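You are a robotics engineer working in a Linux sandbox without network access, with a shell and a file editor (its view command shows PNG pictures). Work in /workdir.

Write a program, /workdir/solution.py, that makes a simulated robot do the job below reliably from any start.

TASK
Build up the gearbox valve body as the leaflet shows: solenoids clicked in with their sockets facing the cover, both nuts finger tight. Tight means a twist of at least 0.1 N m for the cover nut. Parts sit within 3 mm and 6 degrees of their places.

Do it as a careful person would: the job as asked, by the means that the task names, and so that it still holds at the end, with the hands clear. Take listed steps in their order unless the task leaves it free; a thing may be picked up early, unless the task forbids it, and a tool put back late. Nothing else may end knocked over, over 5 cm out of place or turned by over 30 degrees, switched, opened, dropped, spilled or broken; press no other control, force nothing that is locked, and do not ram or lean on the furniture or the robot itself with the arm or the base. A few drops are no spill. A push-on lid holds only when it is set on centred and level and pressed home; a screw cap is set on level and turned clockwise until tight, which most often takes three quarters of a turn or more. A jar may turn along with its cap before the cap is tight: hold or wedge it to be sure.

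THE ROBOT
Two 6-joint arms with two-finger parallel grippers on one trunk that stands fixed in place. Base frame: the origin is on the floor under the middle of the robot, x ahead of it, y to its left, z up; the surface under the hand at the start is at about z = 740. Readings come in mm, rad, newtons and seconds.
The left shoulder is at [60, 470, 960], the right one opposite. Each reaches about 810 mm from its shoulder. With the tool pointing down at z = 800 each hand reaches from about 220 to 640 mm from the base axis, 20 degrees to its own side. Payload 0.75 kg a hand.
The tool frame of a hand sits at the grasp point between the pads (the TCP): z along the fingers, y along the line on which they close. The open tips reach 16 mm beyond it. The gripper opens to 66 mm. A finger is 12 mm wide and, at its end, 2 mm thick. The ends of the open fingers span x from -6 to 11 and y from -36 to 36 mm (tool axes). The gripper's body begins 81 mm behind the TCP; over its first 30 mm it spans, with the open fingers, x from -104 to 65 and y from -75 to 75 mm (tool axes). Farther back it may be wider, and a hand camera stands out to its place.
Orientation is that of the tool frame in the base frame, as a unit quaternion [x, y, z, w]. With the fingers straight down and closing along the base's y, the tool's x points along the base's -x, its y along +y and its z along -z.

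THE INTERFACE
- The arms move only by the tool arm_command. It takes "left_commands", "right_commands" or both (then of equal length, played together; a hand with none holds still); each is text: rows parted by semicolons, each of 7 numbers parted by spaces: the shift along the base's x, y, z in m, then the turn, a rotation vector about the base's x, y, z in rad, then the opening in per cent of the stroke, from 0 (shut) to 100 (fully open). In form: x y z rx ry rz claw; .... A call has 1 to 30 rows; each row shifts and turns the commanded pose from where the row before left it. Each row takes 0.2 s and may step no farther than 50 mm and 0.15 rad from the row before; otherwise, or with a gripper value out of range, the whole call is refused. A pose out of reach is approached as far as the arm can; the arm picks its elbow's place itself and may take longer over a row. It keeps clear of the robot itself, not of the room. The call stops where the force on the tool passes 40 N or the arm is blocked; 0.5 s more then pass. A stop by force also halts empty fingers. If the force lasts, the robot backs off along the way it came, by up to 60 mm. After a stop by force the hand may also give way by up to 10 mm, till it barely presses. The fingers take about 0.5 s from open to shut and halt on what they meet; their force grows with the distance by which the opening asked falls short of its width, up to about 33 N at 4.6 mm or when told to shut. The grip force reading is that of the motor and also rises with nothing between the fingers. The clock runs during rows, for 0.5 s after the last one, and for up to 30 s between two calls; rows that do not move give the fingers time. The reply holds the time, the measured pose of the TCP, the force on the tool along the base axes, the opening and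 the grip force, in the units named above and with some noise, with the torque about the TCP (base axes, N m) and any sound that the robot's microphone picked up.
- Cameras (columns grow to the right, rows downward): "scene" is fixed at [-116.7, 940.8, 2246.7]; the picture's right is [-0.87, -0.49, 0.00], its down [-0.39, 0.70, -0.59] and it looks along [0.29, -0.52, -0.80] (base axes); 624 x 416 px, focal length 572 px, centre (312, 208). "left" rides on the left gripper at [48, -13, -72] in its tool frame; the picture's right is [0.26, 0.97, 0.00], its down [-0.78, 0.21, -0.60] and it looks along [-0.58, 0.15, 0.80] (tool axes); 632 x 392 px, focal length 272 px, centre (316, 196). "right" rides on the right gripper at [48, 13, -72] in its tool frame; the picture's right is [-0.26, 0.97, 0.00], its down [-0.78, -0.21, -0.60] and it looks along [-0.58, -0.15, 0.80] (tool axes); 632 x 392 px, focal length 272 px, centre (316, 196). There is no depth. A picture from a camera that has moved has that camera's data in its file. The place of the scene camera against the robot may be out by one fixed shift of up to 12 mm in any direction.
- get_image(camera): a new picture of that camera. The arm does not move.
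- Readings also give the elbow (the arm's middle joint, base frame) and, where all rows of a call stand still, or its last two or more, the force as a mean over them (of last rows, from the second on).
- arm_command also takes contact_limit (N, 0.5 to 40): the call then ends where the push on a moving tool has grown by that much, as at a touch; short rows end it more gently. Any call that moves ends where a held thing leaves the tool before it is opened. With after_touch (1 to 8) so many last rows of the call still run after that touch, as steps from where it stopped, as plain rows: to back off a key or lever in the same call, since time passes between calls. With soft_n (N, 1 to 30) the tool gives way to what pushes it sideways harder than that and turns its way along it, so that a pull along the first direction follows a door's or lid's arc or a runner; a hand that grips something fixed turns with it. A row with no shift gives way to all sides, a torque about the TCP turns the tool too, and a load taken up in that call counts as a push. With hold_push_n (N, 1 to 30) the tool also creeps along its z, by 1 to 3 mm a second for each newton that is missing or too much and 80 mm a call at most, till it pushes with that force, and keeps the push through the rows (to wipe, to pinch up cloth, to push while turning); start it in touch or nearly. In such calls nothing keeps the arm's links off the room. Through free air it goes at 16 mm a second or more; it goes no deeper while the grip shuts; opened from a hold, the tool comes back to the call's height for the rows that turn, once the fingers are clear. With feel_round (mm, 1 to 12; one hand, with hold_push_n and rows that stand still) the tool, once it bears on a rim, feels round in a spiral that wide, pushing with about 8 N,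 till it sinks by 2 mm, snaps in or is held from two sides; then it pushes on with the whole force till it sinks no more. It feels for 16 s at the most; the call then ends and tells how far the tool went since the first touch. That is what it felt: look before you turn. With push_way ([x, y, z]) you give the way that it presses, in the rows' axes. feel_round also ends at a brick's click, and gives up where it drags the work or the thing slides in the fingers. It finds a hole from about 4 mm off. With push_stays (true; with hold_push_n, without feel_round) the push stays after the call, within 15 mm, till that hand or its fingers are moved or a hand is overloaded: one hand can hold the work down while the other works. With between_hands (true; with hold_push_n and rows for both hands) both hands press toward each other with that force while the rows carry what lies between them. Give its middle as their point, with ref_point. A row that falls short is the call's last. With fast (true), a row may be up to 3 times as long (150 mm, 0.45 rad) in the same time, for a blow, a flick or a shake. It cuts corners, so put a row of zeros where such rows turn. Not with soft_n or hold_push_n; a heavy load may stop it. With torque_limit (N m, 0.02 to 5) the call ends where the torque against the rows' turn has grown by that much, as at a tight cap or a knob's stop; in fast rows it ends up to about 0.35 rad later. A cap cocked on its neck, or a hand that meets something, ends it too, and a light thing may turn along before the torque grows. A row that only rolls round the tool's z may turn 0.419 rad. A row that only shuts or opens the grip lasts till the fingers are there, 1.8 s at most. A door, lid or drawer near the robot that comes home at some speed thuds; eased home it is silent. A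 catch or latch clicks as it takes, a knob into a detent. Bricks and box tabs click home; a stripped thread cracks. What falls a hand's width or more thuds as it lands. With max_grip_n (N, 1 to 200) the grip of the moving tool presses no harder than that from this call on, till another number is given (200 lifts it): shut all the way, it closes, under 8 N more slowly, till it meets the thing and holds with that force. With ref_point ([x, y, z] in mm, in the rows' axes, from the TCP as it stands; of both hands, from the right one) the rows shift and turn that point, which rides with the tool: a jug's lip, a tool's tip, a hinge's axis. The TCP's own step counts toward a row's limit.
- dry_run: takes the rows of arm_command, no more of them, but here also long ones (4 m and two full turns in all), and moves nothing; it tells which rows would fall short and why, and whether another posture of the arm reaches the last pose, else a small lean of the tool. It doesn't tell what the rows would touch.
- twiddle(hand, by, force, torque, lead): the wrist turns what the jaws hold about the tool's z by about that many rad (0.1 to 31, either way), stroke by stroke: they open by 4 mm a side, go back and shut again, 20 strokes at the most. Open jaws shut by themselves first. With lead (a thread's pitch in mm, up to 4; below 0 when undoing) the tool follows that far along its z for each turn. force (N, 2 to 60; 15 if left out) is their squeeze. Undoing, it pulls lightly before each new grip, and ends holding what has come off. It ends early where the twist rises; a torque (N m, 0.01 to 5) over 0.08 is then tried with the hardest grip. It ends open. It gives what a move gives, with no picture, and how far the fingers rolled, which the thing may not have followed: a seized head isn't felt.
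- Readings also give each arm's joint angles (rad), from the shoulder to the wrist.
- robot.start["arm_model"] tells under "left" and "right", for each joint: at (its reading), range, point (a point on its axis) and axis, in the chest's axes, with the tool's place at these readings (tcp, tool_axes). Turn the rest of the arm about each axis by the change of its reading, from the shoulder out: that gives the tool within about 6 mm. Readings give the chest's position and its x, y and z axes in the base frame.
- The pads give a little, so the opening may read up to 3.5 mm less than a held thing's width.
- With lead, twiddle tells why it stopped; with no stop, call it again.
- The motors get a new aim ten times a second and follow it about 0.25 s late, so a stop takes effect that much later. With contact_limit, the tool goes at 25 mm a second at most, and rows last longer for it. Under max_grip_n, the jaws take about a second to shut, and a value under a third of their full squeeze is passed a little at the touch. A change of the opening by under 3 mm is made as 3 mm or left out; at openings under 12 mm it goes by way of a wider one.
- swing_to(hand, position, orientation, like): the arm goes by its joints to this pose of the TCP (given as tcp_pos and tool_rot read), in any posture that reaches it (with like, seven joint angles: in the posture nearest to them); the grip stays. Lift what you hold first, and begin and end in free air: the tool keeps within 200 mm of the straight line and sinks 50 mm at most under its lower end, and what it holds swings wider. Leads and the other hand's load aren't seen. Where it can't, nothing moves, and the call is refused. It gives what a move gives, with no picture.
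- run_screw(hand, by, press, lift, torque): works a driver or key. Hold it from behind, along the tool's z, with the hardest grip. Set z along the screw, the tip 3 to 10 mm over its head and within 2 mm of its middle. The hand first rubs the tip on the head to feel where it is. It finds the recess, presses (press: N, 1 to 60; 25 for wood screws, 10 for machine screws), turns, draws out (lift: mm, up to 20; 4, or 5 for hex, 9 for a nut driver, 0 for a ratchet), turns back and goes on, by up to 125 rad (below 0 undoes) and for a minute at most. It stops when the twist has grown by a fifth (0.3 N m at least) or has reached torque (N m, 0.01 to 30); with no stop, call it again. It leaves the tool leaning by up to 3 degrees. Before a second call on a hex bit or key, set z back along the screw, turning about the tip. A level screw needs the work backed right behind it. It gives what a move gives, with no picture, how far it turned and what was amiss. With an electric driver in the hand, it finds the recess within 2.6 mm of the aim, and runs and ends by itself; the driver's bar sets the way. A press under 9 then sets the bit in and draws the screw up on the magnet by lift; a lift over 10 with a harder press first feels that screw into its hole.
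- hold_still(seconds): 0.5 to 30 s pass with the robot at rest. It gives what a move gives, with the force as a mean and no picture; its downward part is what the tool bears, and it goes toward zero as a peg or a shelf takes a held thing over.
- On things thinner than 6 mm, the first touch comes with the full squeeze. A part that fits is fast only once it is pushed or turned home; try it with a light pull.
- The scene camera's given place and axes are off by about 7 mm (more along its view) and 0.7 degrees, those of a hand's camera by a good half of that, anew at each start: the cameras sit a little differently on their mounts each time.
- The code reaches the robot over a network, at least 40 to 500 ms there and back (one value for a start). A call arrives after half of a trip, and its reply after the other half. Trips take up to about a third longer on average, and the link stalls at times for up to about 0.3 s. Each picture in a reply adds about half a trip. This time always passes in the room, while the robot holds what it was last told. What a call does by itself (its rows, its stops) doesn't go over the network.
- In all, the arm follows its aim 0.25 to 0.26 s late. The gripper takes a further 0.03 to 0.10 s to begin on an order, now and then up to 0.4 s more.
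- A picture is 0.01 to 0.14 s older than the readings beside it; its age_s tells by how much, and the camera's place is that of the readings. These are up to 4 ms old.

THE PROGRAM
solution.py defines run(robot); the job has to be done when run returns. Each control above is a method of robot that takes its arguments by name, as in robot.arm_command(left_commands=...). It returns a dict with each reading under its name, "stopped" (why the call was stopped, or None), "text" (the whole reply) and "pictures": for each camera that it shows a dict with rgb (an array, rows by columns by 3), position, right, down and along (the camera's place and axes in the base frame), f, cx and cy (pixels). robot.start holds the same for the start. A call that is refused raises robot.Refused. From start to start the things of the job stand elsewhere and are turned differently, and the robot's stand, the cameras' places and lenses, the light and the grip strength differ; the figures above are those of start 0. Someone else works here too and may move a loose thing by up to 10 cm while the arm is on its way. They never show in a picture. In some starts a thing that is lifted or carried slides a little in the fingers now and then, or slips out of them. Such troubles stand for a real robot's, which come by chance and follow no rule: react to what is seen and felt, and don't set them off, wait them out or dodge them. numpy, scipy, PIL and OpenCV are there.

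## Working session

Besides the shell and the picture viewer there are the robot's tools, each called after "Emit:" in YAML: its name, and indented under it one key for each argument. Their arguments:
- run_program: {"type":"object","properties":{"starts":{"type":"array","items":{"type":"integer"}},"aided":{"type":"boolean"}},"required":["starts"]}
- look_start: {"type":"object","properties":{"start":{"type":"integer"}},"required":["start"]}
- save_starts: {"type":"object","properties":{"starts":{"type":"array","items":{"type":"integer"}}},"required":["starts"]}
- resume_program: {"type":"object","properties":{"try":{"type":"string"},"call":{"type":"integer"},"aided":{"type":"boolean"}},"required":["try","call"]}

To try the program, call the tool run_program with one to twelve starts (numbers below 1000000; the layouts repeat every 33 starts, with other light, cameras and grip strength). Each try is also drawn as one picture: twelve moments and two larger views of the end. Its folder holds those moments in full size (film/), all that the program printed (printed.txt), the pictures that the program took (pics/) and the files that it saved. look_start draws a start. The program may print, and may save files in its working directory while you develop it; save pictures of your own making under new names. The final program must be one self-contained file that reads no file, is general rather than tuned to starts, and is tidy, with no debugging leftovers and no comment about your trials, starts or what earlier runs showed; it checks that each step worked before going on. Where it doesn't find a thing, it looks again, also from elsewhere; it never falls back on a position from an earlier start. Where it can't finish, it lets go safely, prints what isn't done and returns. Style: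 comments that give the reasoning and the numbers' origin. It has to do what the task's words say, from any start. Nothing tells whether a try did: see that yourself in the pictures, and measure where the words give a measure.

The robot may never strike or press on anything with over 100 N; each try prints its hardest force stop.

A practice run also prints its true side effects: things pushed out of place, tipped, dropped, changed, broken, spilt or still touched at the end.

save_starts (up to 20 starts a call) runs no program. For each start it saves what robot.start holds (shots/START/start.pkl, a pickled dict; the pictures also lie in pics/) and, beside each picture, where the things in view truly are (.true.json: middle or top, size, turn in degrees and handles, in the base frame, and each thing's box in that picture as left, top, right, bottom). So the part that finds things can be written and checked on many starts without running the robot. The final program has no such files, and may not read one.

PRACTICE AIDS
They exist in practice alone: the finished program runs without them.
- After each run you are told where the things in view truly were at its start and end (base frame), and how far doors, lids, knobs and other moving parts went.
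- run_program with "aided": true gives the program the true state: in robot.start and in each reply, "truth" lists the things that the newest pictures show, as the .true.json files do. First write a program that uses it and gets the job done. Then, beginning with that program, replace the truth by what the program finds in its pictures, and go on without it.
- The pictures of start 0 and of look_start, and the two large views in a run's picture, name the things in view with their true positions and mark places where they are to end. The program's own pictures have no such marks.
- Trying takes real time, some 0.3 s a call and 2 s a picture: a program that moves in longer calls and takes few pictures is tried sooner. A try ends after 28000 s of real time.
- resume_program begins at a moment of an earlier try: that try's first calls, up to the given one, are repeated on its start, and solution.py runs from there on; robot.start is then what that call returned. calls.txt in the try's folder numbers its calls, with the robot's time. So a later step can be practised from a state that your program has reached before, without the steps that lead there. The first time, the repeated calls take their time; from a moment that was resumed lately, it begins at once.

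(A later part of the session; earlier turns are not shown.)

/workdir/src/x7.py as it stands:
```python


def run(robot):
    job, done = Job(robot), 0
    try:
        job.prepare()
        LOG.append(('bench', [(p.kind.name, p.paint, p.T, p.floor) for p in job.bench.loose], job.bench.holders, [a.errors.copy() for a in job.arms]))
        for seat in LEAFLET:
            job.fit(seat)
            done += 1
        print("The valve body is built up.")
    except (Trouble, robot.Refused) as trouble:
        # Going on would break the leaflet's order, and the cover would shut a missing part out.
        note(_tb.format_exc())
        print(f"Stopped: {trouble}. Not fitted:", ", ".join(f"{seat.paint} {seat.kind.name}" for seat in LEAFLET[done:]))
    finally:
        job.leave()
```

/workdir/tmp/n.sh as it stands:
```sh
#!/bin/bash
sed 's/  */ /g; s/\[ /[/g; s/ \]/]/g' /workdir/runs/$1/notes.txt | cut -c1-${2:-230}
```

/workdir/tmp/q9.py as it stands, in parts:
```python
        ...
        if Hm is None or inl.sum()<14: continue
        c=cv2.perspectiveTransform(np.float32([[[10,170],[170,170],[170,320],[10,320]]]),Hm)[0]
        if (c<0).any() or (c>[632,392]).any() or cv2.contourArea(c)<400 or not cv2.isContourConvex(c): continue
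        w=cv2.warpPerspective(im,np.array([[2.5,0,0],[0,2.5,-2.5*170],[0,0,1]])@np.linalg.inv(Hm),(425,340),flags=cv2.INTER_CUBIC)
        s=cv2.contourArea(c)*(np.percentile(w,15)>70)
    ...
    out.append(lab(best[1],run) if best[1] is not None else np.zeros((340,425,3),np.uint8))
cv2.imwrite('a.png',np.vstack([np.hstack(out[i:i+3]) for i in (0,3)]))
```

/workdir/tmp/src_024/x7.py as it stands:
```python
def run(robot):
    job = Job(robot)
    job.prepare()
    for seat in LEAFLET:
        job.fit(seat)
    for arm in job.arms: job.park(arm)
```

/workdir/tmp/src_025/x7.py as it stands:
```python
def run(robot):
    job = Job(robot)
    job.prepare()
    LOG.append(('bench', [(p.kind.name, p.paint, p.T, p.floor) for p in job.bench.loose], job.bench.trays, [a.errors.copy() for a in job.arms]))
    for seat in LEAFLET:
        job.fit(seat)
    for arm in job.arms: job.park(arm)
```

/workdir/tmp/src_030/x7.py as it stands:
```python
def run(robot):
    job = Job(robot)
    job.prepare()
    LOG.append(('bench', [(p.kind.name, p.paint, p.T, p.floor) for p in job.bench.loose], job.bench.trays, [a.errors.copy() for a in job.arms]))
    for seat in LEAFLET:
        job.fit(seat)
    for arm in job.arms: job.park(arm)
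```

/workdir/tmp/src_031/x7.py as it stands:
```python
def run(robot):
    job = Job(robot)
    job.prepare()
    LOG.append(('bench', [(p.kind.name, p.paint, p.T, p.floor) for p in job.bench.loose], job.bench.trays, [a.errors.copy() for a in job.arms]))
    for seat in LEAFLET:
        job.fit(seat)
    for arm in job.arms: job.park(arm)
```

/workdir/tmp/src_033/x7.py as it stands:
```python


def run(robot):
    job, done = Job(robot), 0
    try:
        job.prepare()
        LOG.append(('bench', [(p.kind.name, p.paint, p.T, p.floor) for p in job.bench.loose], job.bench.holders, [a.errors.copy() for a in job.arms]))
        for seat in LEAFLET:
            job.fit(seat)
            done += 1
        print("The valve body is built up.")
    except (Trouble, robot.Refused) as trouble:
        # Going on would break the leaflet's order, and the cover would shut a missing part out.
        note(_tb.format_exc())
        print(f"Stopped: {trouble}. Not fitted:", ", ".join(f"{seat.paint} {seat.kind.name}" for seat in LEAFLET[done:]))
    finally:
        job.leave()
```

View /workdir/tmp/a.png

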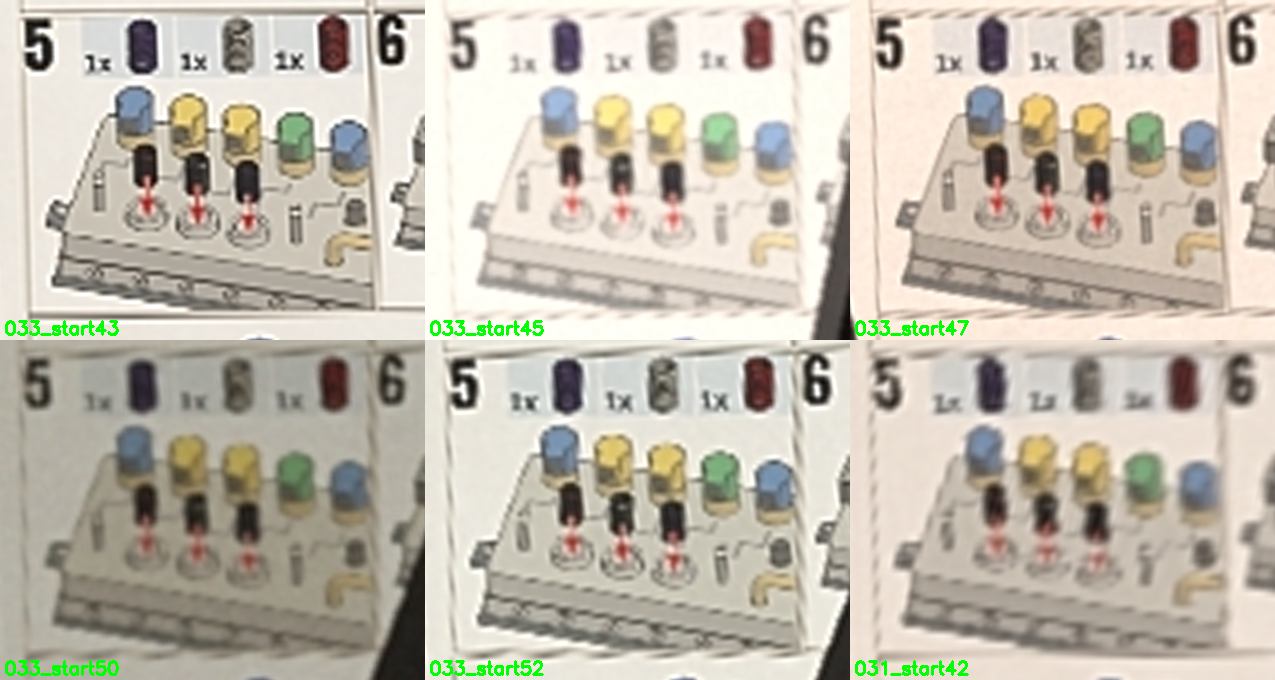

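```bash
cd /workdir/tmp; sed -e "s/\[\[\[10,170\],\[170,170\],\[170,320\],\[10,320\]\]\]/[[[160,170],[320,170],[320,320],[160,320]]]/; s/\[\[2.5,0,0\]/[[2.5,0,-2.5*150]/; s/for run in \[.*\]:/for run in ['033_start43','033_start47','033_start52']:/; s/for i in (0,3)/for i in (0,)/" q9.py > q10.py; OMP_NUM_THREADS=1 python3 q10.py && echo ok
```

```text
ok
```

View /workdir/tmp/a.png

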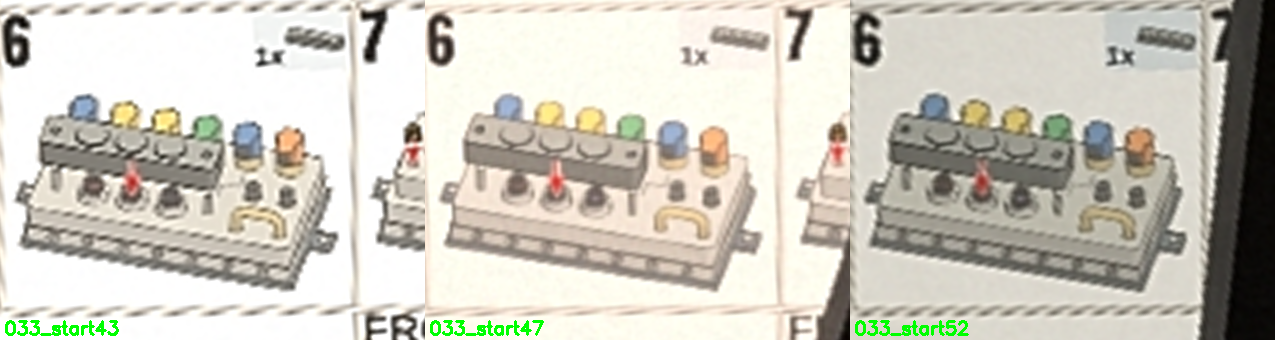

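```bash
cd /workdir; tmp/build.sh x7.py; cat > tmp/sum.sh <<'EOF'
#!/bin/bash
for d in /workdir/runs/$1_*; do echo "== ${d##*/} snaps $(grep -c snap $d/notes.txt) tamps $(grep -c '  tamp' $d/notes.txt) tight $(grep 'tight?' $d/notes.txt | sed 's/.*, \([-0-9.]*\)\].*/\1/' | tr '\n' ' ')"; awk '/^[a-z]+ [a-z]+ (left|right)/{w=$1" "$2" "$3" "$4} /ASTRAY/{print "   ",w,$0}' $d/notes.txt | cut -c1-100; done
EOF
chmod +x tmp/sum.sh
```

```text
(no output)
```

Emit:
run_program:
  starts: [55,56,57,58,59,60,61,62,63,64,65,66]

```text
start 55: the program ran to its end; ended at 1318 s after 915 calls; force stops 2, the hardest at 42 N; side effects: none; picture: runs/034_start55/film.png
truly, at the start (base frame, mm): accumulator piston middle [607.0, -102.0, 752.0], turned -89.0 degrees; coil spring middle [490.0, -261.0, 762.0], turned -95.0 degrees; accumulator piston middle [502.0, -136.0, 752.0], turned -110.0 degrees; coil spring middle [486.0, -311.0, 762.0], turned -95.0 degrees; accumulator piston middle [581.0, -302.0, 752.0], turned -123.0 degrees; coil spring middle [494.0, -211.0, 762.0], turned -95.0 degrees; oil screen middle [446.0, -192.0, 766.0], turned -95.0 degrees; oil screen middle [442.0, -232.0, 766.0], turned -95.0 degrees; feed pipe middle [436.0, -299.0, 772.0], turned -95.0 degrees; accumulator cover middle [579.0, 412.0, 755.0], turned -56.0 degrees; shift solenoid middle [411.0, 428.0, 781.0], turned -73.0 degrees; shift solenoid middle [425.0, 380.0, 781.0], turned -73.0 degrees; shift solenoid middle [440.0, 332.0, 781.0], turned -73.0 degrees; shift solenoid middle [349.0, 409.0, 781.0], turned -73.0 degrees; shift solenoid middle [364.0, 361.0, 781.0], turned -73.0 degrees; shift solenoid middle [379.0, 313.0, 781.0], turned -73.0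 degrees
truly, at the end (base frame, mm): accumulator piston middle [607.0, -102.0, 752.0], turned -89.0 degrees; coil spring middle [490.0, -261.0, 762.0], turned -95.0 degrees; accumulator piston middle [502.0, -136.0, 752.0], turned -110.0 degrees; coil spring middle [486.0, -311.0, 762.0], turned -95.0 degrees; accumulator piston middle [581.0, -302.0, 752.0], turned -123.0 degrees; coil spring middle [494.0, -211.0, 762.0], turned -95.0 degrees; oil screen middle [446.0, -192.0, 766.0], turned -95.0 degrees; oil screen middle [442.0, -232.0, 766.0], turned -95.0 degrees; feed pipe middle [436.0, -299.0, 772.0], turned -95.0 degrees; accumulator cover middle [579.0, 412.0, 755.0], turned -56.0 degrees; shift solenoid middle [412.0, 428.0, 781.0], turned -73.0 degrees; shift solenoid middle [426.0, 380.0, 781.0], turned -73.0 degrees; shift solenoid middle [326.0, 345.0, 753.0], turned -146.0 degrees; shift solenoid middle [365.0, 359.0, 781.0], turned -55.0 degrees; shift solenoid middle [379.0, 313.0, 781.0], turned -73.0 degrees; cover nut middle [666.0, -186.0, 746.0], turned -97.0 degrees
Stopped: none was found within reach. Not fitted: orange solenoid, blue solenoid, green solenoid, yellow solenoid, yellow solenoid, blue solenoid, black screen, black screen, brass pipe, grey piston, grey piston, grey piston, red spring, white spring, purple spring, grey cover, brass nut, brass nut

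start 56: the program ran to its end; ended at 1134 s after 769 calls; force stops 0; side effects: none; picture: runs/034_start56/film.png
truly, at the start (base frame, mm): accumulator piston middle [486.0, -244.0, 752.0], turned -95.0 degrees; coil spring middle [385.0, -268.0, 762.0], turned -107.0 degrees; accumulator piston middle [690.0, -263.0, 752.0], turned -115.0 degrees; coil spring middle [370.0, -315.0, 762.0], turned -107.0 degrees; accumulator piston middle [553.0, -312.0, 752.0], turned -56.0 degrees; coil spring middle [400.0, -220.0, 762.0], turned -107.0 degrees; oil screen middle [357.0, -191.0, 766.0], turned -107.0 degrees; oil screen middle [345.0, -229.0, 766.0], turned -107.0 degrees; feed pipe middle [325.0, -293.0, 772.0], turned -107.0 degrees; accumulator cover middle [619.0, 236.0, 755.0], turned -98.0 degrees; shift solenoid middle [426.0, 320.0, 781.0], turned -56.0 degrees; shift solenoid middle [454.0, 279.0, 781.0], turned -56.0 degrees; shift solenoid middle [482.0, 237.0, 781.0], turned -56.0 degrees; shift solenoid middle [373.0, 284.0, 781.0], turned -56.0 degrees; shift solenoid middle [401.0, 243.0, 781.0], turned -56.0 degrees; shift solenoid middle [429.0, 201.0, 781.0], turned -56.0 degrees
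truly, at the end (base frame, mm): oil screen middle [493.0, -100.0, 788.0], turned -93.0 degrees; oil screen middle [493.0, -135.0, 788.0], turned -137.0 degrees; feed pipe middle [443.0, -118.0, 794.0], turned -91.0 degrees; accumulator cover middle [458.0, 15.0, 807.0], turned -90.0 degrees; shift solenoid middle [537.0, -83.0, 803.0], turned -90.0 degrees; shift solenoid middle [537.0, 85.0, 803.0], turned -90.0 degrees; shift solenoid middle [537.0, -41.0, 803.0], turned -90.0 degrees; shift solenoid middle [537.0, -125.0, 803.0], turned -90.0 degrees; shift solenoid middle [537.0, 43.0, 803.0], turned -90.0 degrees; shift solenoid middle [537.0, 1.0, 803.0], turned -90.0 degrees; cover nut middle [458.0, -63.0, 826.0], turned -1.0 degrees; cover nut middle [458.0, 93.0, 826.0], turned -83.0 degrees; spring holder middle [359.0, -261.0, 749.0], turned -108.0 degrees; solenoid holder middle [430.0, 264.0, 755.0], turned -56.0 degrees
The valve body is built up.

start 57: the program ran to its end; ended at 1389 s after 920 calls; force stops 0; side effects: none; picture: runs/034_start57/film.png
truly, at the start (base frame, mm): accumulator piston middle [578.0, -151.0, 752.0], turned -100.0 degrees; coil spring middle [361.0, -204.0, 762.0], turned -75.0 degrees; accumulator piston middle [480.0, -178.0, 752.0], turned -97.0 degrees; coil spring middle [374.0, -253.0, 762.0], turned -75.0 degrees; accumulator piston middle [621.0, -289.0, 752.0], turned -82.0 degrees; coil spring middle [348.0, -156.0, 762.0], turned -75.0 degrees; oil screen middle [296.0, -155.0, 766.0], turned -75.0 degrees; oil screen middle [306.0, -193.0, 766.0], turned -75.0 degrees; feed pipe middle [324.0, -258.0, 772.0], turned -75.0 degrees; accumulator cover middle [654.0, 389.0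, 755.0], turned -60.0 degrees; shift solenoid middle [423.0, 339.0, 781.0], turned -113.0 degrees; shift solenoid middle [403.0, 293.0, 781.0], turned -113.0 degrees; shift solenoid middle [384.0, 246.0, 781.0], turned -113.0 degrees; shift solenoid middle [364.0, 363.0, 781.0], turned -113.0 degrees; shift solenoid middle [344.0, 317.0, 781.0], turned -113.0 degrees; shift solenoid middle [325.0, 271.0, 781.0], turned -113.0 degrees
truly, at the end (base frame, mm): oil screen middle [493.0, 0.0, 788.0], turned -151.0 degrees; oil screen middle [493.0, -35.0, 788.0], turned -150.0 degrees; feed pipe middle [443.0, -18.0, 794.0], turned -90.0 degrees; accumulator cover middle [458.0, 116.0, 807.0], turned -90.0 degrees; shift solenoid middle [537.0, 185.0, 803.0], turned -92.0 degrees; shift solenoid middle [537.0, 17.0, 803.0], turned -90.0 degrees; shift solenoid middle [537.0, 59.0, 803.0], turned -90.0 degrees; shift solenoid middle [537.0, -25.0, 803.0], turned -90.0 degrees; shift solenoid middle [537.0, 143.0, 803.0], turned -90.0 degrees; shift solenoid middle [537.0, 101.0, 803.0], turned -90.0 degrees; cover nut middle [458.0, 193.0, 826.0], turned -8.0 degrees; cover nut middle [458.0, 37.0, 826.0], turned -38.0 degrees; spring holder middle [335.0, -212.0, 749.0], turned -75.0 degrees; solenoid holder middle [376.0, 304.0, 755.0], turned -112.0 degrees
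The valve body is built up.

start 58: the program ran to its end; ended at 1980 s after 995 calls; force stops 0; side effects: none; picture: runs/034_start58/film.png
truly, at the start (base frame, mm): accumulator piston middle [593.0, -140.0, 752.0], turned -98.0 degrees; coil spring middle [469.0, -180.0, 762.0], turned -103.0 degrees; accumulator piston middle [692.0, -166.0, 752.0], turned -75.0 degrees; coil spring middle [458.0, -229.0, 762.0], turned -103.0 degrees; accumulator piston middle [663.0, -299.0, 752.0], turned -106.0 degrees; coil spring middle [480.0, -131.0, 762.0], turned -103.0 degrees; oil screen middle [434.0, -106.0, 766.0], turned -103.0 degrees; oil screen middle [425.0, -145.0, 766.0], turned -103.0 degrees; feed pipe middle [411.0, -210.0, 772.0], turned -103.0 degrees; accumulator cover middle [559.0, 389.0, 755.0], turned -111.0 degrees; shift solenoid middle [421.0, 417.0, 781.0], turned -82.0 degrees; shift solenoid middle [428.0, 367.0, 781.0], turned -82.0 degrees; shift solenoid middle [435.0, 318.0, 781.0], turned -82.0 degrees; shift solenoid middle [357.0, 408.0, 781.0], turned -82.0 degrees; shift solenoid middle [364.0, 358.0, 781.0], turned -82.0 degrees; shift solenoid middle [371.0, 309.0, 781.0], turned -82.0 degrees
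truly, at the end (base frame, mm): oil screen middle [493.0, 0.0, 788.0], turned -57.0 degrees; oil screen middle [493.0, -35.0, 788.0], turned -72.0 degrees; feed pipe middle [443.0, -18.0, 794.0], turned -90.0 degrees; accumulator cover middle [458.0, 116.0, 807.0], turned 90.0 degrees; shift solenoid middle [537.0, 185.0, 803.0], turned -90.0 degrees; shift solenoid middle [537.0, 17.0, 803.0], turned -90.0 degrees; shift solenoid middle [537.0, 59.0, 803.0], turned -90.0 degrees; shift solenoid middle [537.0, -25.0, 803.0], turned -89.0 degrees; shift solenoid middle [537.0, 143.0, 803.0], turned -90.0 degrees; shift solenoid middle [537.0, 101.0, 803.0], turned -90.0 degrees; cover nut middle [458.0, 37.0, 826.0], turned 100.0 degrees; spring holder middle [445.0, -175.0, 749.0], turned -102.0 degrees; solenoid holder middle [399.0, 363.0, 755.0], turned -82.0 degrees
The valve body is built up.

start 59: the program ran to its end; ended at 1637 s after 875 calls; force stops 0; side effects: none; picture: runs/034_start59/film.png
truly, at the start (base frame, mm): accumulator piston middle [513.0, -131.0, 752.0], turned -55.0 degrees; coil spring middle [397.0, -229.0, 762.0], turned -104.0 degrees; accumulator piston middle [627.0, -110.0, 752.0], turned -112.0 degrees; coil spring middle [384.0, -278.0, 762.0], turned -104.0 degrees; accumulator piston middle [504.0, -202.0, 752.0], turned -66.0 degrees; coil spring middle [409.0, -181.0, 762.0], turned -104.0 degrees; oil screen middle [364.0, -154.0, 766.0], turned -104.0 degrees; oil screen middle [354.0, -193.0, 766.0], turned -104.0 degrees; feed pipe middle [338.0, -258.0, 772.0], turned -104.0 degrees; accumulator cover middle [622.0, 276.0, 755.0], turned -67.0 degrees; shift solenoid middle [494.0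, 438.0, 781.0], turned -115.0 degrees; shift solenoid middle [473.0, 393.0, 781.0], turned -115.0 degrees; shift solenoid middle [452.0, 348.0, 781.0], turned -115.0 degrees; shift solenoid middle [436.0, 465.0, 781.0], turned -115.0 degrees; shift solenoid middle [415.0, 420.0, 781.0], turned -115.0 degrees; shift solenoid middle [394.0, 375.0, 781.0], turned -115.0 degrees
truly, at the end (base frame, mm): oil screen middle [493.0, 0.0, 788.0], turned -164.0 degrees; oil screen middle [493.0, -35.0, 788.0], turned -164.0 degrees; feed pipe middle [443.0, -18.0, 794.0], turned -90.0 degrees; accumulator cover middle [458.0, 115.0, 807.0], turned -90.0 degrees; shift solenoid middle [537.0, 17.0, 803.0], turned -89.0 degrees; shift solenoid middle [537.0, 185.0, 803.0], turned -90.0 degrees; shift solenoid middle [537.0, 59.0, 803.0], turned -90.0 degrees; shift solenoid middle [537.0, -25.0, 803.0], turned -90.0 degrees; shift solenoid middle [537.0, 101.0, 803.0], turned -90.0 degrees; shift solenoid middle [537.0, 143.0, 803.0], turned -90.0 degrees; cover nut middle [458.0, 37.0, 826.0], turned -22.0 degrees; spring holder middle [374.0, -222.0, 749.0], turned -104.0 degrees
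The valve body is built up.

start 60: the program ran to its end; ended at 1242 s after 790 calls; force stops 0; side effects: none; picture: runs/034_start60/film.png
truly, at the start (base frame, mm): accumulator piston middle [626.0, -183.0, 752.0], turned -71.0 degrees; coil spring middle [409.0, -295.0, 762.0], turned -102.0 degrees; accumulator piston middle [525.0, -287.0, 752.0], turned -89.0 degrees; coil spring middle [399.0, -344.0, 762.0], turned -102.0 degrees; accumulator piston middle [588.0, -360.0, 752.0], turned -62.0 degrees; coil spring middle [419.0, -246.0, 762.0], turned -102.0 degrees; oil screen middle [373.0, -221.0, 766.0], turned -102.0 degrees; oil screen middle [365.0, -260.0, 766.0], turned -102.0 degrees; feed pipe middle [351.0, -326.0, 772.0], turned -102.0 degrees; accumulator cover middle [654.0, 295.0, 755.0], turned -68.0 degrees; shift solenoid middle [437.0, 311.0, 781.0], turned -88.0 degrees; shift solenoid middle [438.0, 261.0, 781.0], turned -88.0 degrees; shift solenoid middle [440.0, 211.0, 781.0], turned -88.0 degrees; shift solenoid middle [373.0, 309.0, 781.0], turned -88.0 degrees; shift solenoid middle [375.0, 259.0, 781.0], turned -88.0 degrees; shift solenoid middle [376.0, 209.0, 781.0], turned -88.0 degrees
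truly, at the end (base frame, mm): oil screen middle [493.0, -100.0, 788.0], turned -87.0 degrees; oil screen middle [493.0, -135.0, 788.0], turned -117.0 degrees; feed pipe middle [443.0, -118.0, 794.0], turned -90.0 degrees; accumulator cover middle [458.0, 15.0, 807.0], turned -90.0 degrees; shift solenoid middle [537.0, -83.0, 803.0], turned -90.0 degrees; shift solenoid middle [537.0, 85.0, 803.0], turned -90.0 degrees; shift solenoid middle [537.0, -41.0, 803.0], turned -90.0 degrees; shift solenoid middle [537.0, -125.0, 803.0], turned -90.0 degrees; shift solenoid middle [537.0, 43.0, 803.0], turned -90.0 degrees; shift solenoid middle [537.0, 1.0, 803.0], turned -90.0 degrees; cover nut middle [458.0, 93.0, 826.0], turned -83.0 degrees; cover nut middle [458.0, -63.0, 826.0], turned -54.0 degrees; spring holder middle [384.0, -290.0, 749.0], turned -101.0 degrees; solenoid holder middle [411.0, 260.0, 755.0], turned -88.0 degrees
The valve body is built up.

start 61: the program ran to its end; ended at 1375 s after 831 calls; force stops 0; side effects: none; picture: runs/034_start61/film.png
truly, at the start (base frame, mm): accumulator piston middle [566.0, -142.0, 752.0], turned -77.0 degrees; coil spring middle [453.0, -243.0, 762.0], turned -113.0 degrees; accumulator piston middle [560.0, -198.0, 752.0], turned -95.0 degrees; coil spring middle [433.0, -288.0, 762.0], turned -113.0 degrees; accumulator piston middle [545.0, -311.0, 752.0], turned -79.0 degrees; coil spring middle [473.0, -197.0, 762.0], turned -113.0 degrees; oil screen middle [433.0, -163.0, 766.0], turned -113.0 degrees; oil screen middle [417.0, -200.0, 766.0], turned -113.0 degrees; feed pipe middle [390.0, -261.0, 772.0], turned -113.0 degrees; accumulator cover middle [614.0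, 332.0, 755.0], turned -90.0 degrees; shift solenoid middle [448.0, 452.0, 781.0], turned -56.0 degrees; shift solenoid middle [476.0, 410.0, 781.0], turned -56.0 degrees; shift solenoid middle [504.0, 368.0, 781.0], turned -56.0 degrees; shift solenoid middle [395.0, 416.0, 781.0], turned -56.0 degrees; shift solenoid middle [423.0, 374.0, 781.0], turned -56.0 degrees; shift solenoid middle [451.0, 333.0, 781.0], turned -56.0 degrees
truly, at the end (base frame, mm): oil screen middle [493.0, 0.0, 788.0], turned -55.0 degrees; oil screen middle [493.0, -35.0, 788.0], turned -65.0 degrees; feed pipe middle [443.0, -18.0, 794.0], turned -90.0 degrees; accumulator cover middle [458.0, 115.0, 807.0], turned -90.0 degrees; shift solenoid middle [537.0, 185.0, 803.0], turned -90.0 degrees; shift solenoid middle [537.0, 17.0, 803.0], turned -90.0 degrees; shift solenoid middle [537.0, 59.0, 803.0], turned -90.0 degrees; shift solenoid middle [537.0, -25.0, 803.0], turned -90.0 degrees; shift solenoid middle [537.0, 143.0, 803.0], turned -90.0 degrees; shift solenoid middle [537.0, 101.0, 803.0], turned -90.0 degrees; cover nut middle [458.0, 37.0, 826.0], turned -35.0 degrees; spring holder middle [425.0, -235.0, 749.0], turned -115.0 degrees; solenoid holder middle [452.0, 395.0, 755.0], turned -56.0 degrees
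The valve body is built up.

start 62: the program ran to its end; ended at 1438 s after 776 calls; force stops 0; side effects: none; picture: runs/034_start62/film.png
truly, at the start (base frame, mm): accumulator piston middle [632.0, -87.0, 752.0], turned -61.0 degrees; coil spring middle [384.0, -163.0, 762.0], turned -105.0 degrees; accumulator piston middle [559.0, -195.0, 752.0], turned -117.0 degrees; coil spring middle [371.0, -211.0, 762.0], turned -105.0 degrees; accumulator piston middle [590.0, -253.0, 752.0], turned -107.0 degrees; coil spring middle [397.0, -114.0, 762.0], turned -105.0 degrees; oil screen middle [353.0, -87.0, 766.0], turned -105.0 degrees; oil screen middle [343.0, -125.0, 766.0], turned -105.0 degrees; feed pipe middle [325.0, -190.0, 772.0], turned -105.0 degrees; accumulator cover middle [651.0, 269.0, 755.0], turned -62.0 degrees; shift solenoid middle [453.0, 424.0, 781.0], turned -109.0 degrees; shift solenoid middle [437.0, 377.0, 781.0], turned -109.0 degrees; shift solenoid middle [420.0, 330.0, 781.0], turned -109.0 degrees; shift solenoid middle [393.0, 446.0, 781.0], turned -109.0 degrees; shift solenoid middle [376.0, 399.0, 781.0], turned -109.0 degrees; shift solenoid middle [360.0, 351.0, 781.0], turned -109.0 degrees
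truly, at the end (base frame, mm): oil screen middle [493.0, 0.0, 788.0], turned -90.0 degrees; oil screen middle [493.0, -35.0, 788.0], turned -165.0 degrees; feed pipe middle [443.0, -18.0, 794.0], turned -90.0 degrees; accumulator cover middle [457.0, 115.0, 807.0], turned -90.0 degrees; shift solenoid middle [537.0, 17.0, 803.0], turned -94.0 degrees; shift solenoid middle [537.0, 185.0, 803.0], turned -90.0 degrees; shift solenoid middle [537.0, 59.0, 803.0], turned -90.0 degrees; shift solenoid middle [537.0, -25.0, 803.0], turned -91.0 degrees; shift solenoid middle [537.0, 101.0, 803.0], turned -90.0 degrees; shift solenoid middle [537.0, 143.0, 803.0], turned -90.0 degrees; cover nut middle [458.0, 193.0, 826.0], turned -6.0 degrees; cover nut middle [458.0, 37.0, 826.0], turned 40.0 degrees; spring holder middle [359.0, -156.0, 749.0], turned -105.0 degrees; solenoid holder middle [408.0, 387.0, 755.0], turned -110.0 degrees
The valve body is built up.

start 63: the program ran to its end; ended at 2159 s after 1261 calls; force stops 0; side effects: none; picture: runs/034_start63/film.png
truly, at the start (base frame, mm): accumulator piston middle [685.0, -179.0, 752.0], turned -59.0 degrees; coil spring middle [367.0, -306.0, 762.0], turned -100.0 degrees; accumulator piston middle [504.0, -368.0, 752.0], turned -94.0 degrees; coil spring middle [358.0, -355.0, 762.0], turned -100.0 degrees; accumulator piston middle [578.0, -419.0, 752.0], turned -84.0 degrees; coil spring middle [376.0, -256.0, 762.0], turned -100.0 degrees; oil screen middle [330.0, -233.0, 766.0], turned -100.0 degrees; oil screen middle [323.0, -272.0, 766.0], turned -100.0 degrees; feed pipe middle [311.0, -338.0, 772.0], turned -100.0 degrees; accumulator cover middle [689.0, 200.0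, 755.0], turned -97.0 degrees; shift solenoid middle [429.0, 227.0, 781.0], turned -118.0 degrees; shift solenoid middle [405.0, 183.0, 781.0], turned -118.0 degrees; shift solenoid middle [382.0, 139.0, 781.0], turned -118.0 degrees; shift solenoid middle [373.0, 258.0, 781.0], turned -118.0 degrees; shift solenoid middle [349.0, 214.0, 781.0], turned -118.0 degrees; shift solenoid middle [325.0, 170.0, 781.0], turned -118.0 degrees
truly, at the end (base frame, mm): oil screen middle [493.0, -100.0, 788.0], turned -57.0 degrees; oil screen middle [493.0, -135.0, 788.0], turned -118.0 degrees; feed pipe middle [443.0, -118.0, 794.0], turned -90.0 degrees; accumulator cover middle [458.0, 15.0, 807.0], turned -90.0 degrees; shift solenoid middle [537.0, 85.0, 803.0], turned -90.0 degrees; shift solenoid middle [537.0, -83.0, 803.0], turned -88.0 degrees; shift solenoid middle [537.0, -41.0, 803.0], turned -90.0 degrees; shift solenoid middle [537.0, -125.0, 803.0], turned -90.0 degrees; shift solenoid middle [537.0, 1.0, 803.0], turned -90.0 degrees; shift solenoid middle [537.0, 43.0, 803.0], turned -90.0 degrees; cover nut middle [458.0, -63.0, 826.0], turned -114.0 degrees; cover nut middle [458.0, 93.0, 826.0], turned -142.0 degrees; solenoid holder middle [380.0, 197.0, 755.0], turned -118.0 degrees; spring holder middle [340.0, -303.0, 749.0], turned -101.0 degrees
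The valve body is built up.

start 64: the program ran to its end; ended at 1340 s after 845 calls; force stops 0; side effects: none; picture: runs/034_start64/film.png
truly, at the start (base frame, mm): accumulator piston middle [548.0, -168.0, 752.0], turned -101.0 degrees; coil spring middle [399.0, -203.0, 762.0], turned -66.0 degrees; accumulator piston middle [653.0, -99.0, 752.0], turned -77.0 degrees; coil spring middle [419.0, -249.0, 762.0], turned -66.0 degrees; accumulator piston middle [566.0, -304.0, 752.0], turned -63.0 degrees; coil spring middle [378.0, -158.0, 762.0], turned -66.0 degrees; oil screen middle [326.0, -165.0, 766.0], turned -66.0 degrees; oil screen middle [343.0, -201.0, 766.0], turned -66.0 degrees; feed pipe middle [370.0, -262.0, 772.0], turned -66.0 degrees; accumulator cover middle [694.0, 347.0, 755.0], turned -85.0 degrees; shift solenoid middle [530.0, 451.0, 781.0], turned -95.0 degrees; shift solenoid middle [526.0, 401.0, 781.0], turned -95.0 degrees; shift solenoid middle [522.0, 351.0, 781.0], turned -95.0 degrees; shift solenoid middle [467.0, 456.0, 781.0], turned -95.0 degrees; shift solenoid middle [462.0, 406.0, 781.0], turned -95.0 degrees; shift solenoid middle [458.0, 357.0, 781.0], turned -95.0 degrees
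truly, at the end (base frame, mm): oil screen middle [493.0, 0.0, 788.0], turned -124.0 degrees; oil screen middle [493.0, -35.0, 788.0], turned -123.0 degrees; feed pipe middle [443.0, -18.0, 794.0], turned -90.0 degrees; accumulator cover middle [458.0, 115.0, 807.0], turned -90.0 degrees; shift solenoid middle [537.0, 17.0, 803.0], turned -90.0 degrees; shift solenoid middle [537.0, 185.0, 803.0], turned -90.0 degrees; shift solenoid middle [537.0, 59.0, 803.0], turned -91.0 degrees; shift solenoid middle [537.0, -25.0, 803.0], turned -91.0 degrees; shift solenoid middle [537.0, 143.0, 803.0], turned -90.0 degrees; shift solenoid middle [537.0, 101.0, 803.0], turned -90.0 degrees; cover nut middle [458.0, 193.0, 826.0], turned -68.0 degrees; cover nut middle [458.0, 37.0, 826.0], turned -21.0 degrees; spring holder middle [374.0, -215.0, 749.0], turned -66.0 degrees; solenoid holder middle [498.0, 403.0, 755.0], turned -95.0 degrees
The valve body is built up.

start 65: the program ran to its end; ended at 1547 s after 791 calls; force stops 0; side effects: none; picture: runs/034_start65/film.png
truly, at the start (base frame, mm): accumulator piston middle [644.0, -100.0, 752.0], turned -106.0 degrees; coil spring middle [395.0, -111.0, 762.0], turned -55.0 degrees; accumulator piston middle [565.0, -129.0, 752.0], turned -113.0 degrees; coil spring middle [424.0, -152.0, 762.0], turned -55.0 degrees; accumulator piston middle [529.0, -212.0, 752.0], turned -99.0 degrees; coil spring middle [366.0, -71.0, 762.0], turned -55.0 degrees; oil screen middle [316.0, -87.0, 766.0], turned -55.0 degrees; oil screen middle [339.0, -120.0, 766.0], turned -55.0 degrees; feed pipe middle [378.0, -175.0, 772.0], turned -55.0 degrees; accumulator cover middle [663.0, 368.0,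 755.0], turned -90.0 degrees; shift solenoid middle [453.0, 419.0, 781.0], turned -67.0 degrees; shift solenoid middle [472.0, 373.0, 781.0], turned -67.0 degrees; shift solenoid middle [492.0, 327.0, 781.0], turned -67.0 degrees; shift solenoid middle [394.0, 394.0, 781.0], turned -67.0 degrees; shift solenoid middle [413.0, 348.0, 781.0], turned -67.0 degrees; shift solenoid middle [433.0, 302.0, 781.0], turned -67.0 degrees
truly, at the end (base frame, mm): oil screen middle [493.0, 0.0, 788.0], turned -34.0 degrees; oil screen middle [493.0, -35.0, 788.0], turned -117.0 degrees; feed pipe middle [443.0, -18.0, 794.0], turned -90.0 degrees; accumulator cover middle [458.0, 115.0, 807.0], turned -90.0 degrees; shift solenoid middle [537.0, 185.0, 803.0], turned -90.0 degrees; shift solenoid middle [537.0, 17.0, 803.0], turned -90.0 degrees; shift solenoid middle [537.0, 59.0, 803.0], turned -90.0 degrees; shift solenoid middle [537.0, -25.0, 803.0], turned -90.0 degrees; shift solenoid middle [537.0, 143.0, 803.0], turned -90.0 degrees; shift solenoid middle [537.0, 101.0, 803.0], turned -90.0 degrees; cover nut middle [458.0, 37.0, 826.0], turned -82.0 degrees; cover nut middle [458.0, 193.0, 826.0], turned -68.0 degrees; spring holder middle [373.0, -127.0, 749.0], turned -55.0 degrees; solenoid holder middle [446.0, 363.0, 755.0], turned -67.0 degrees
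The valve body is built up.

start 66: the program ran to its end; ended at 1316 s after 790 calls; force stops 0; side effects: none; picture: runs/034_start66/film.png
truly, at the start (base frame, mm): accumulator piston middle [607.0, -87.0, 752.0], turned -97.0 degrees; coil spring middle [381.0, -180.0, 762.0], turned -59.0 degrees; accumulator piston middle [589.0, -137.0, 752.0], turned -99.0 degrees; coil spring middle [407.0, -223.0, 762.0], turned -59.0 degrees; accumulator piston middle [580.0, -229.0, 752.0], turned -62.0 degrees; coil spring middle [355.0, -138.0, 762.0], turned -59.0 degrees; oil screen middle [326.0, -185.0, 766.0], turned -59.0 degrees; feed pipe middle [361.0, -242.0, 772.0], turned -59.0 degrees; accumulator cover middle [610.0, 335.0, 755.0], turned -104.0 degrees; shift solenoid middle [416.0, 468.0, 781.0], turned -59.0 degrees; shift solenoid middle [442.0, 425.0, 781.0], turned -59.0 degrees; shift solenoid middle [468.0, 382.0, 781.0], turned -59.0 degrees; shift solenoid middle [361.0, 434.0, 781.0], turned -59.0 degrees; shift solenoid middle [387.0, 392.0, 781.0], turned -59.0 degrees; shift solenoid middle [413.0, 349.0, 781.0], turned -59.0 degrees; cover nut middle [679.0, -194.0, 746.0], turned -109.0 degrees
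truly, at the end (base frame, mm): oil screen middle [493.0, -35.0, 788.0], turned -10.0 degrees; oil screen middle [493.0, 0.0, 788.0], turned 1.0 degrees; feed pipe middle [443.0, -18.0, 794.0], turned -90.0 degrees; accumulator cover middle [458.0, 115.0, 807.0], turned 90.0 degrees; shift solenoid middle [537.0, 185.0, 803.0], turned -90.0 degrees; shift solenoid middle [537.0, 17.0, 803.0], turned -89.0 degrees; shift solenoid middle [537.0, 59.0, 803.0], turned -90.0 degrees; shift solenoid middle [537.0, -25.0, 803.0], turned -89.0 degrees; shift solenoid middle [537.0, 143.0, 803.0], turned -90.0 degrees; shift solenoid middle [537.0, 101.0, 803.0], turned -90.0 degrees; cover nut middle [458.0, 37.0, 826.0], turned -22.0 degrees; spring holder middle [358.0, -195.0, 749.0], turned -59.0 degrees; solenoid holder middle [417.0, 411.0, 755.0], turned -58.0 degrees
The valve body is built up.
```

```bash
cd /workdir; tmp/sum.sh 034
```

```text
== 034_start55 snaps 0 tamps 0 tight 
    solenoid orange left [ ASTRAY it is no longer where it was
    solenoid orange left stop ASTRAY it is no longer where it was
    solenoid orange left stop ASTRAY it is no longer where it was
== 034_start56 snaps 6 tamps 3 tight 0.31 0.24 
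== 034_start57 snaps 6 tamps 3 tight 0.2 0.22 
== 034_start58 snaps 6 tamps 3 tight 0.35 0.33 
    solenoid blue left [ ASTRAY it slipped out of the fingers
    spring red left [-34.2 ASTRAY it is no longer where it was
    nut brass right stop ASTRAY it slipped out of the fingers
    nut brass left stop ASTRAY it is no longer where it was
== 034_start59 snaps 6 tamps 3 tight 0.29 0.28 
== 034_start60 snaps 6 tamps 4 tight 0.28 0.3 
== 034_start61 snaps 6 tamps 3 tight 0.29 0.24 
== 034_start62 snaps 6 tamps 3 tight 0.18 0.27 
    nut brass left [-34.2 ASTRAY it slipped out of the fingers
== 034_start63 snaps 6 tamps 4 tight 0.33 0.37 
    cover grey left stop ASTRAY the fingers closed at 49 mm
    cover grey left stop ASTRAY the fingers closed at 49 mm
    cover grey left stop ASTRAY the fingers closed at 49 mm
    nut brass right [-34.2 ASTRAY it is no longer where it was
    nut brass right [-34.2 ASTRAY the fingers closed at 0 mm
    nut brass right [-34.2 ASTRAY the fingers closed at 0 mm
    nut brass right [-34.2 ASTRAY it is no longer where it was
    nut brass right stop ASTRAY it is no longer where it was
    nut brass right stop ASTRAY it is no longer where it was
    nut brass right stop ASTRAY the fingers closed at 0 mm
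    nut brass right stop ASTRAY the fingers closed at 0 mm
    nut brass right stop ASTRAY it is no longer where it was
    nut brass right [-34.2 ASTRAY the fingers closed at 0 mm
    nut brass right [-34.2 ASTRAY the fingers closed at 0 mm
    nut brass right [-34.2 ASTRAY it slipped out of the fingers
== 034_start64 snaps 6 tamps 3 tight 0.27 0.24 
== 034_start65 snaps 6 tamps 3 tight 0.25 0.22 
    nut brass right stop ASTRAY it is no longer where it was
== 034_start66 snaps 6 tamps 3 tight 0.15 0.24 
```

```bash
cd /workdir; tmp/n.sh 034_start55 210 | head -48
```

```text
left 8 [0. -7.26 13.82 -12.47 3.93 -27.34 -2.3 5.62 8.59 6.71 -3.18 15.96 -4.24 -54.95 6.67 -7.5]
search left [('sol', 'blu', 0, 1.45, True), ('sol', 'gre', 0, 1.38, True), ('cov', 'gre', 0, 1.14, True), ('sol', 'yel', 0, 0.97, True), ('sol', 'blu', 0, 0.97, True), ('sol', 'ora', 0, 0.94, True), ('sol', 'ye
right 8 [-0. -3.09 3.64 55.28 4.3 -20.5 0.82 -1.65 -2.73 6.94 -3.23 -6.54 8.67 -58.76 0.78 -14.6]
search right [('scr', 'bla', 0, 1.88, True), ('scr', 'bla', 0, 1.7, True), ('nut', 'bra', 0, 1.54, True), ('pis', 'gre', 0, 1.36, True), ('spr', 'whi', 0, 1.16, True), ('pis', 'gre', 0, 1.15, True), ('nut', 'br
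solenoid orange left stop [49.9 63.] [-5. 5. 0. 0.] 15.02 0.0 0.0 call 60 
 pick 62 58 0.67 0.67 [-2.1 0.48 0.42 0. 0.1 -0.35]
 pick 62 60 0.69 0.66 [-2.13 0.69 0.29 0.06 0.1 0.24]
 pick 62 58 0.67 0.6 [-2.11 0.49 0.43 0.02 0.09 -0.29]
 at [-0.09 0.68 0.42 -0.04 -0.11 0.22]
 width 26.5 [0.2 -1.12 0.31 -0.24 -0.25 -0.02]
 slide 0.0 12.0 0.0 [-1.37 -0.31 9.68] [0.6 -0.6 -6.5]
 slide 9.68 21.68 0.0 [-1.43 -0.14 19.67] [0.6 -1. -5.3]
 slide 19.67 26.36 0.0 [-2.41 1.08 24.01] [0.1 -0.4 -4.]
 body 132 0.93 [-0.75 0.97 1.29 -0.16 -0.09 -0.05]
 hold 71 40 0.33 [-0.48 0.8 -0.25 -0.12 1.06 0.57] 48 0.39 [0.5 0.35 -3.95 -0.08 -0.47 -0.09]
 over 0 [0.18 0.43 1.74 -0.09 -0.03 0.19] 574.51
 inside [0.78 0.25 0.02 -0.44 -0.71 -0.18] [1.1 -0.2 11.2]
 hold 75 49 0.4 [-1.13 0.6 -0.91 0.04 0.05 0.26] 45 0.37 [5.23 0.45 -7.31 0.01 1.37 -0.27]
 foot [1.58 -0.25 -0.02] 0.02
 body 126 0.93 [-0.86 0.62 0.28 -0.09 -0.02 -0.04]
 hold 77 47 0.39 [-1.09 0.48 -0.65 -0. 0.38 0.35] 49 0.4 [0.68 0.63 -5.82 -0.07 0.91 1.15]
 over 0 [-0.36 -0.15 -1.51 -0.21 -0.01 0.16] 574.03
 inside [2.51 0.57 0.18 -0.24 -1.04 -0.08] [1.3 -1.1 13.5]
 hold 85 36 0.3 [-0.43 0.61 -0.5 -0.08 -0.01 0.37] 52 0.42 [0.05 0.41 -6.31 0.07 0.68 1.07]
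 foot [3.7 0.3 0.14] 0.18
 body 124 0.92 [-0.33 0.13 -0.62 -0.18 -0.05 0.01]
 hold 87 37 0.3 [-0.41 0.77 -0.26 -0.06 0.48 -0.01] 50 0.4 [0.1 0.46 -6.5 -0.04 2.74 0.8]
 over 1.2 [1.06 -0.16 -0.52 -0.1 -0.24 0.16] 573.41
 inside [0.83 0.57 0.38 -0.34 -0.58 0.14] [-1.3 0.6 12.8]
 hold 96 40 0.33 [-0.88 0.62 -0.61 0.03 0.44 0.03] 45 0.37 [4.44 0.61 -7.33 0.02 0.55 -1.26]
 foot [1.93 1.29 0.35] 0.38
 body 124 0.93 [-0.76 0.76 -0.69 -0.07 -0.01 -0.07]
 hold 98 32 0.26 [-0.68 0.71 -0.34 -0.1 1.02 0.02] 53 0.4 [-0.11 0.5 -5.86 0. 5.18 0.47]
 over 1.2 [0.12 -0.48 0.8 -0.32 -0.24 -0.08] 572.51
 inside [1.24 -0.24 0.22 -0.34 -0.58 0.03] [1. 0.5 11.8]
 hold 106 42 0.35 [1.46 0.4 0.1 0.13 0.5 -0.07] 55 0.45 [3.9 0.25 -7.38 0.01 0.64 0.7]
 foot [0.72 -0.81 0.19] 0.22
 body 127 0.89 [-0.26 0.45 0.45 -0.04 -0.03 -0.03]
 hold 108 37 0.31 [1.13 0.23 0.49 0.03 -0.77 -0.36] 40 0.33 [5.01 0.84 -6.82 -0.01 -1.16 0.48]
 over 1.2 [-0.55 -0.3 0.14 -0.21 -0.23 -0.07] 574.46
 inside [1.65 -1. -0.46 -0.58 -0.9 0.01] [-2.5 0.5 11.7]
 hold 113 38 0.31 [0.89 0.5 0.13 0.13 0.95 0.31] 46 0.37 [2.49 0.22 -4.47 0.01 1.77 0.57]
 foot [3.44 -2.6 -0.5] -0.46
 body 123 0.9 [-0.34 0.12 0.25 0. -0.05 0.01]
 hold 115 39 0.32 [0.66 0.4 0.22 -0. -0.05 0.05] 51 0.42 [5.05 0.25 -7.55 -0.09 1.56 -1.11]
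 over 0 [0.44 0.16 -0.59 -0.1 -0.23 0.15] 573.3
 inside [1.34 0.18 -0.3 -0.34 -0.79 -0.21] [-3.2 1.9 12.2]
 hold 119 28 0.23 [0.76 0.29 0.07 0.07 0.11 0.19] 39 0.31 [4.55 0.47 -7.15 -0.01 2.54 -1.32]
```

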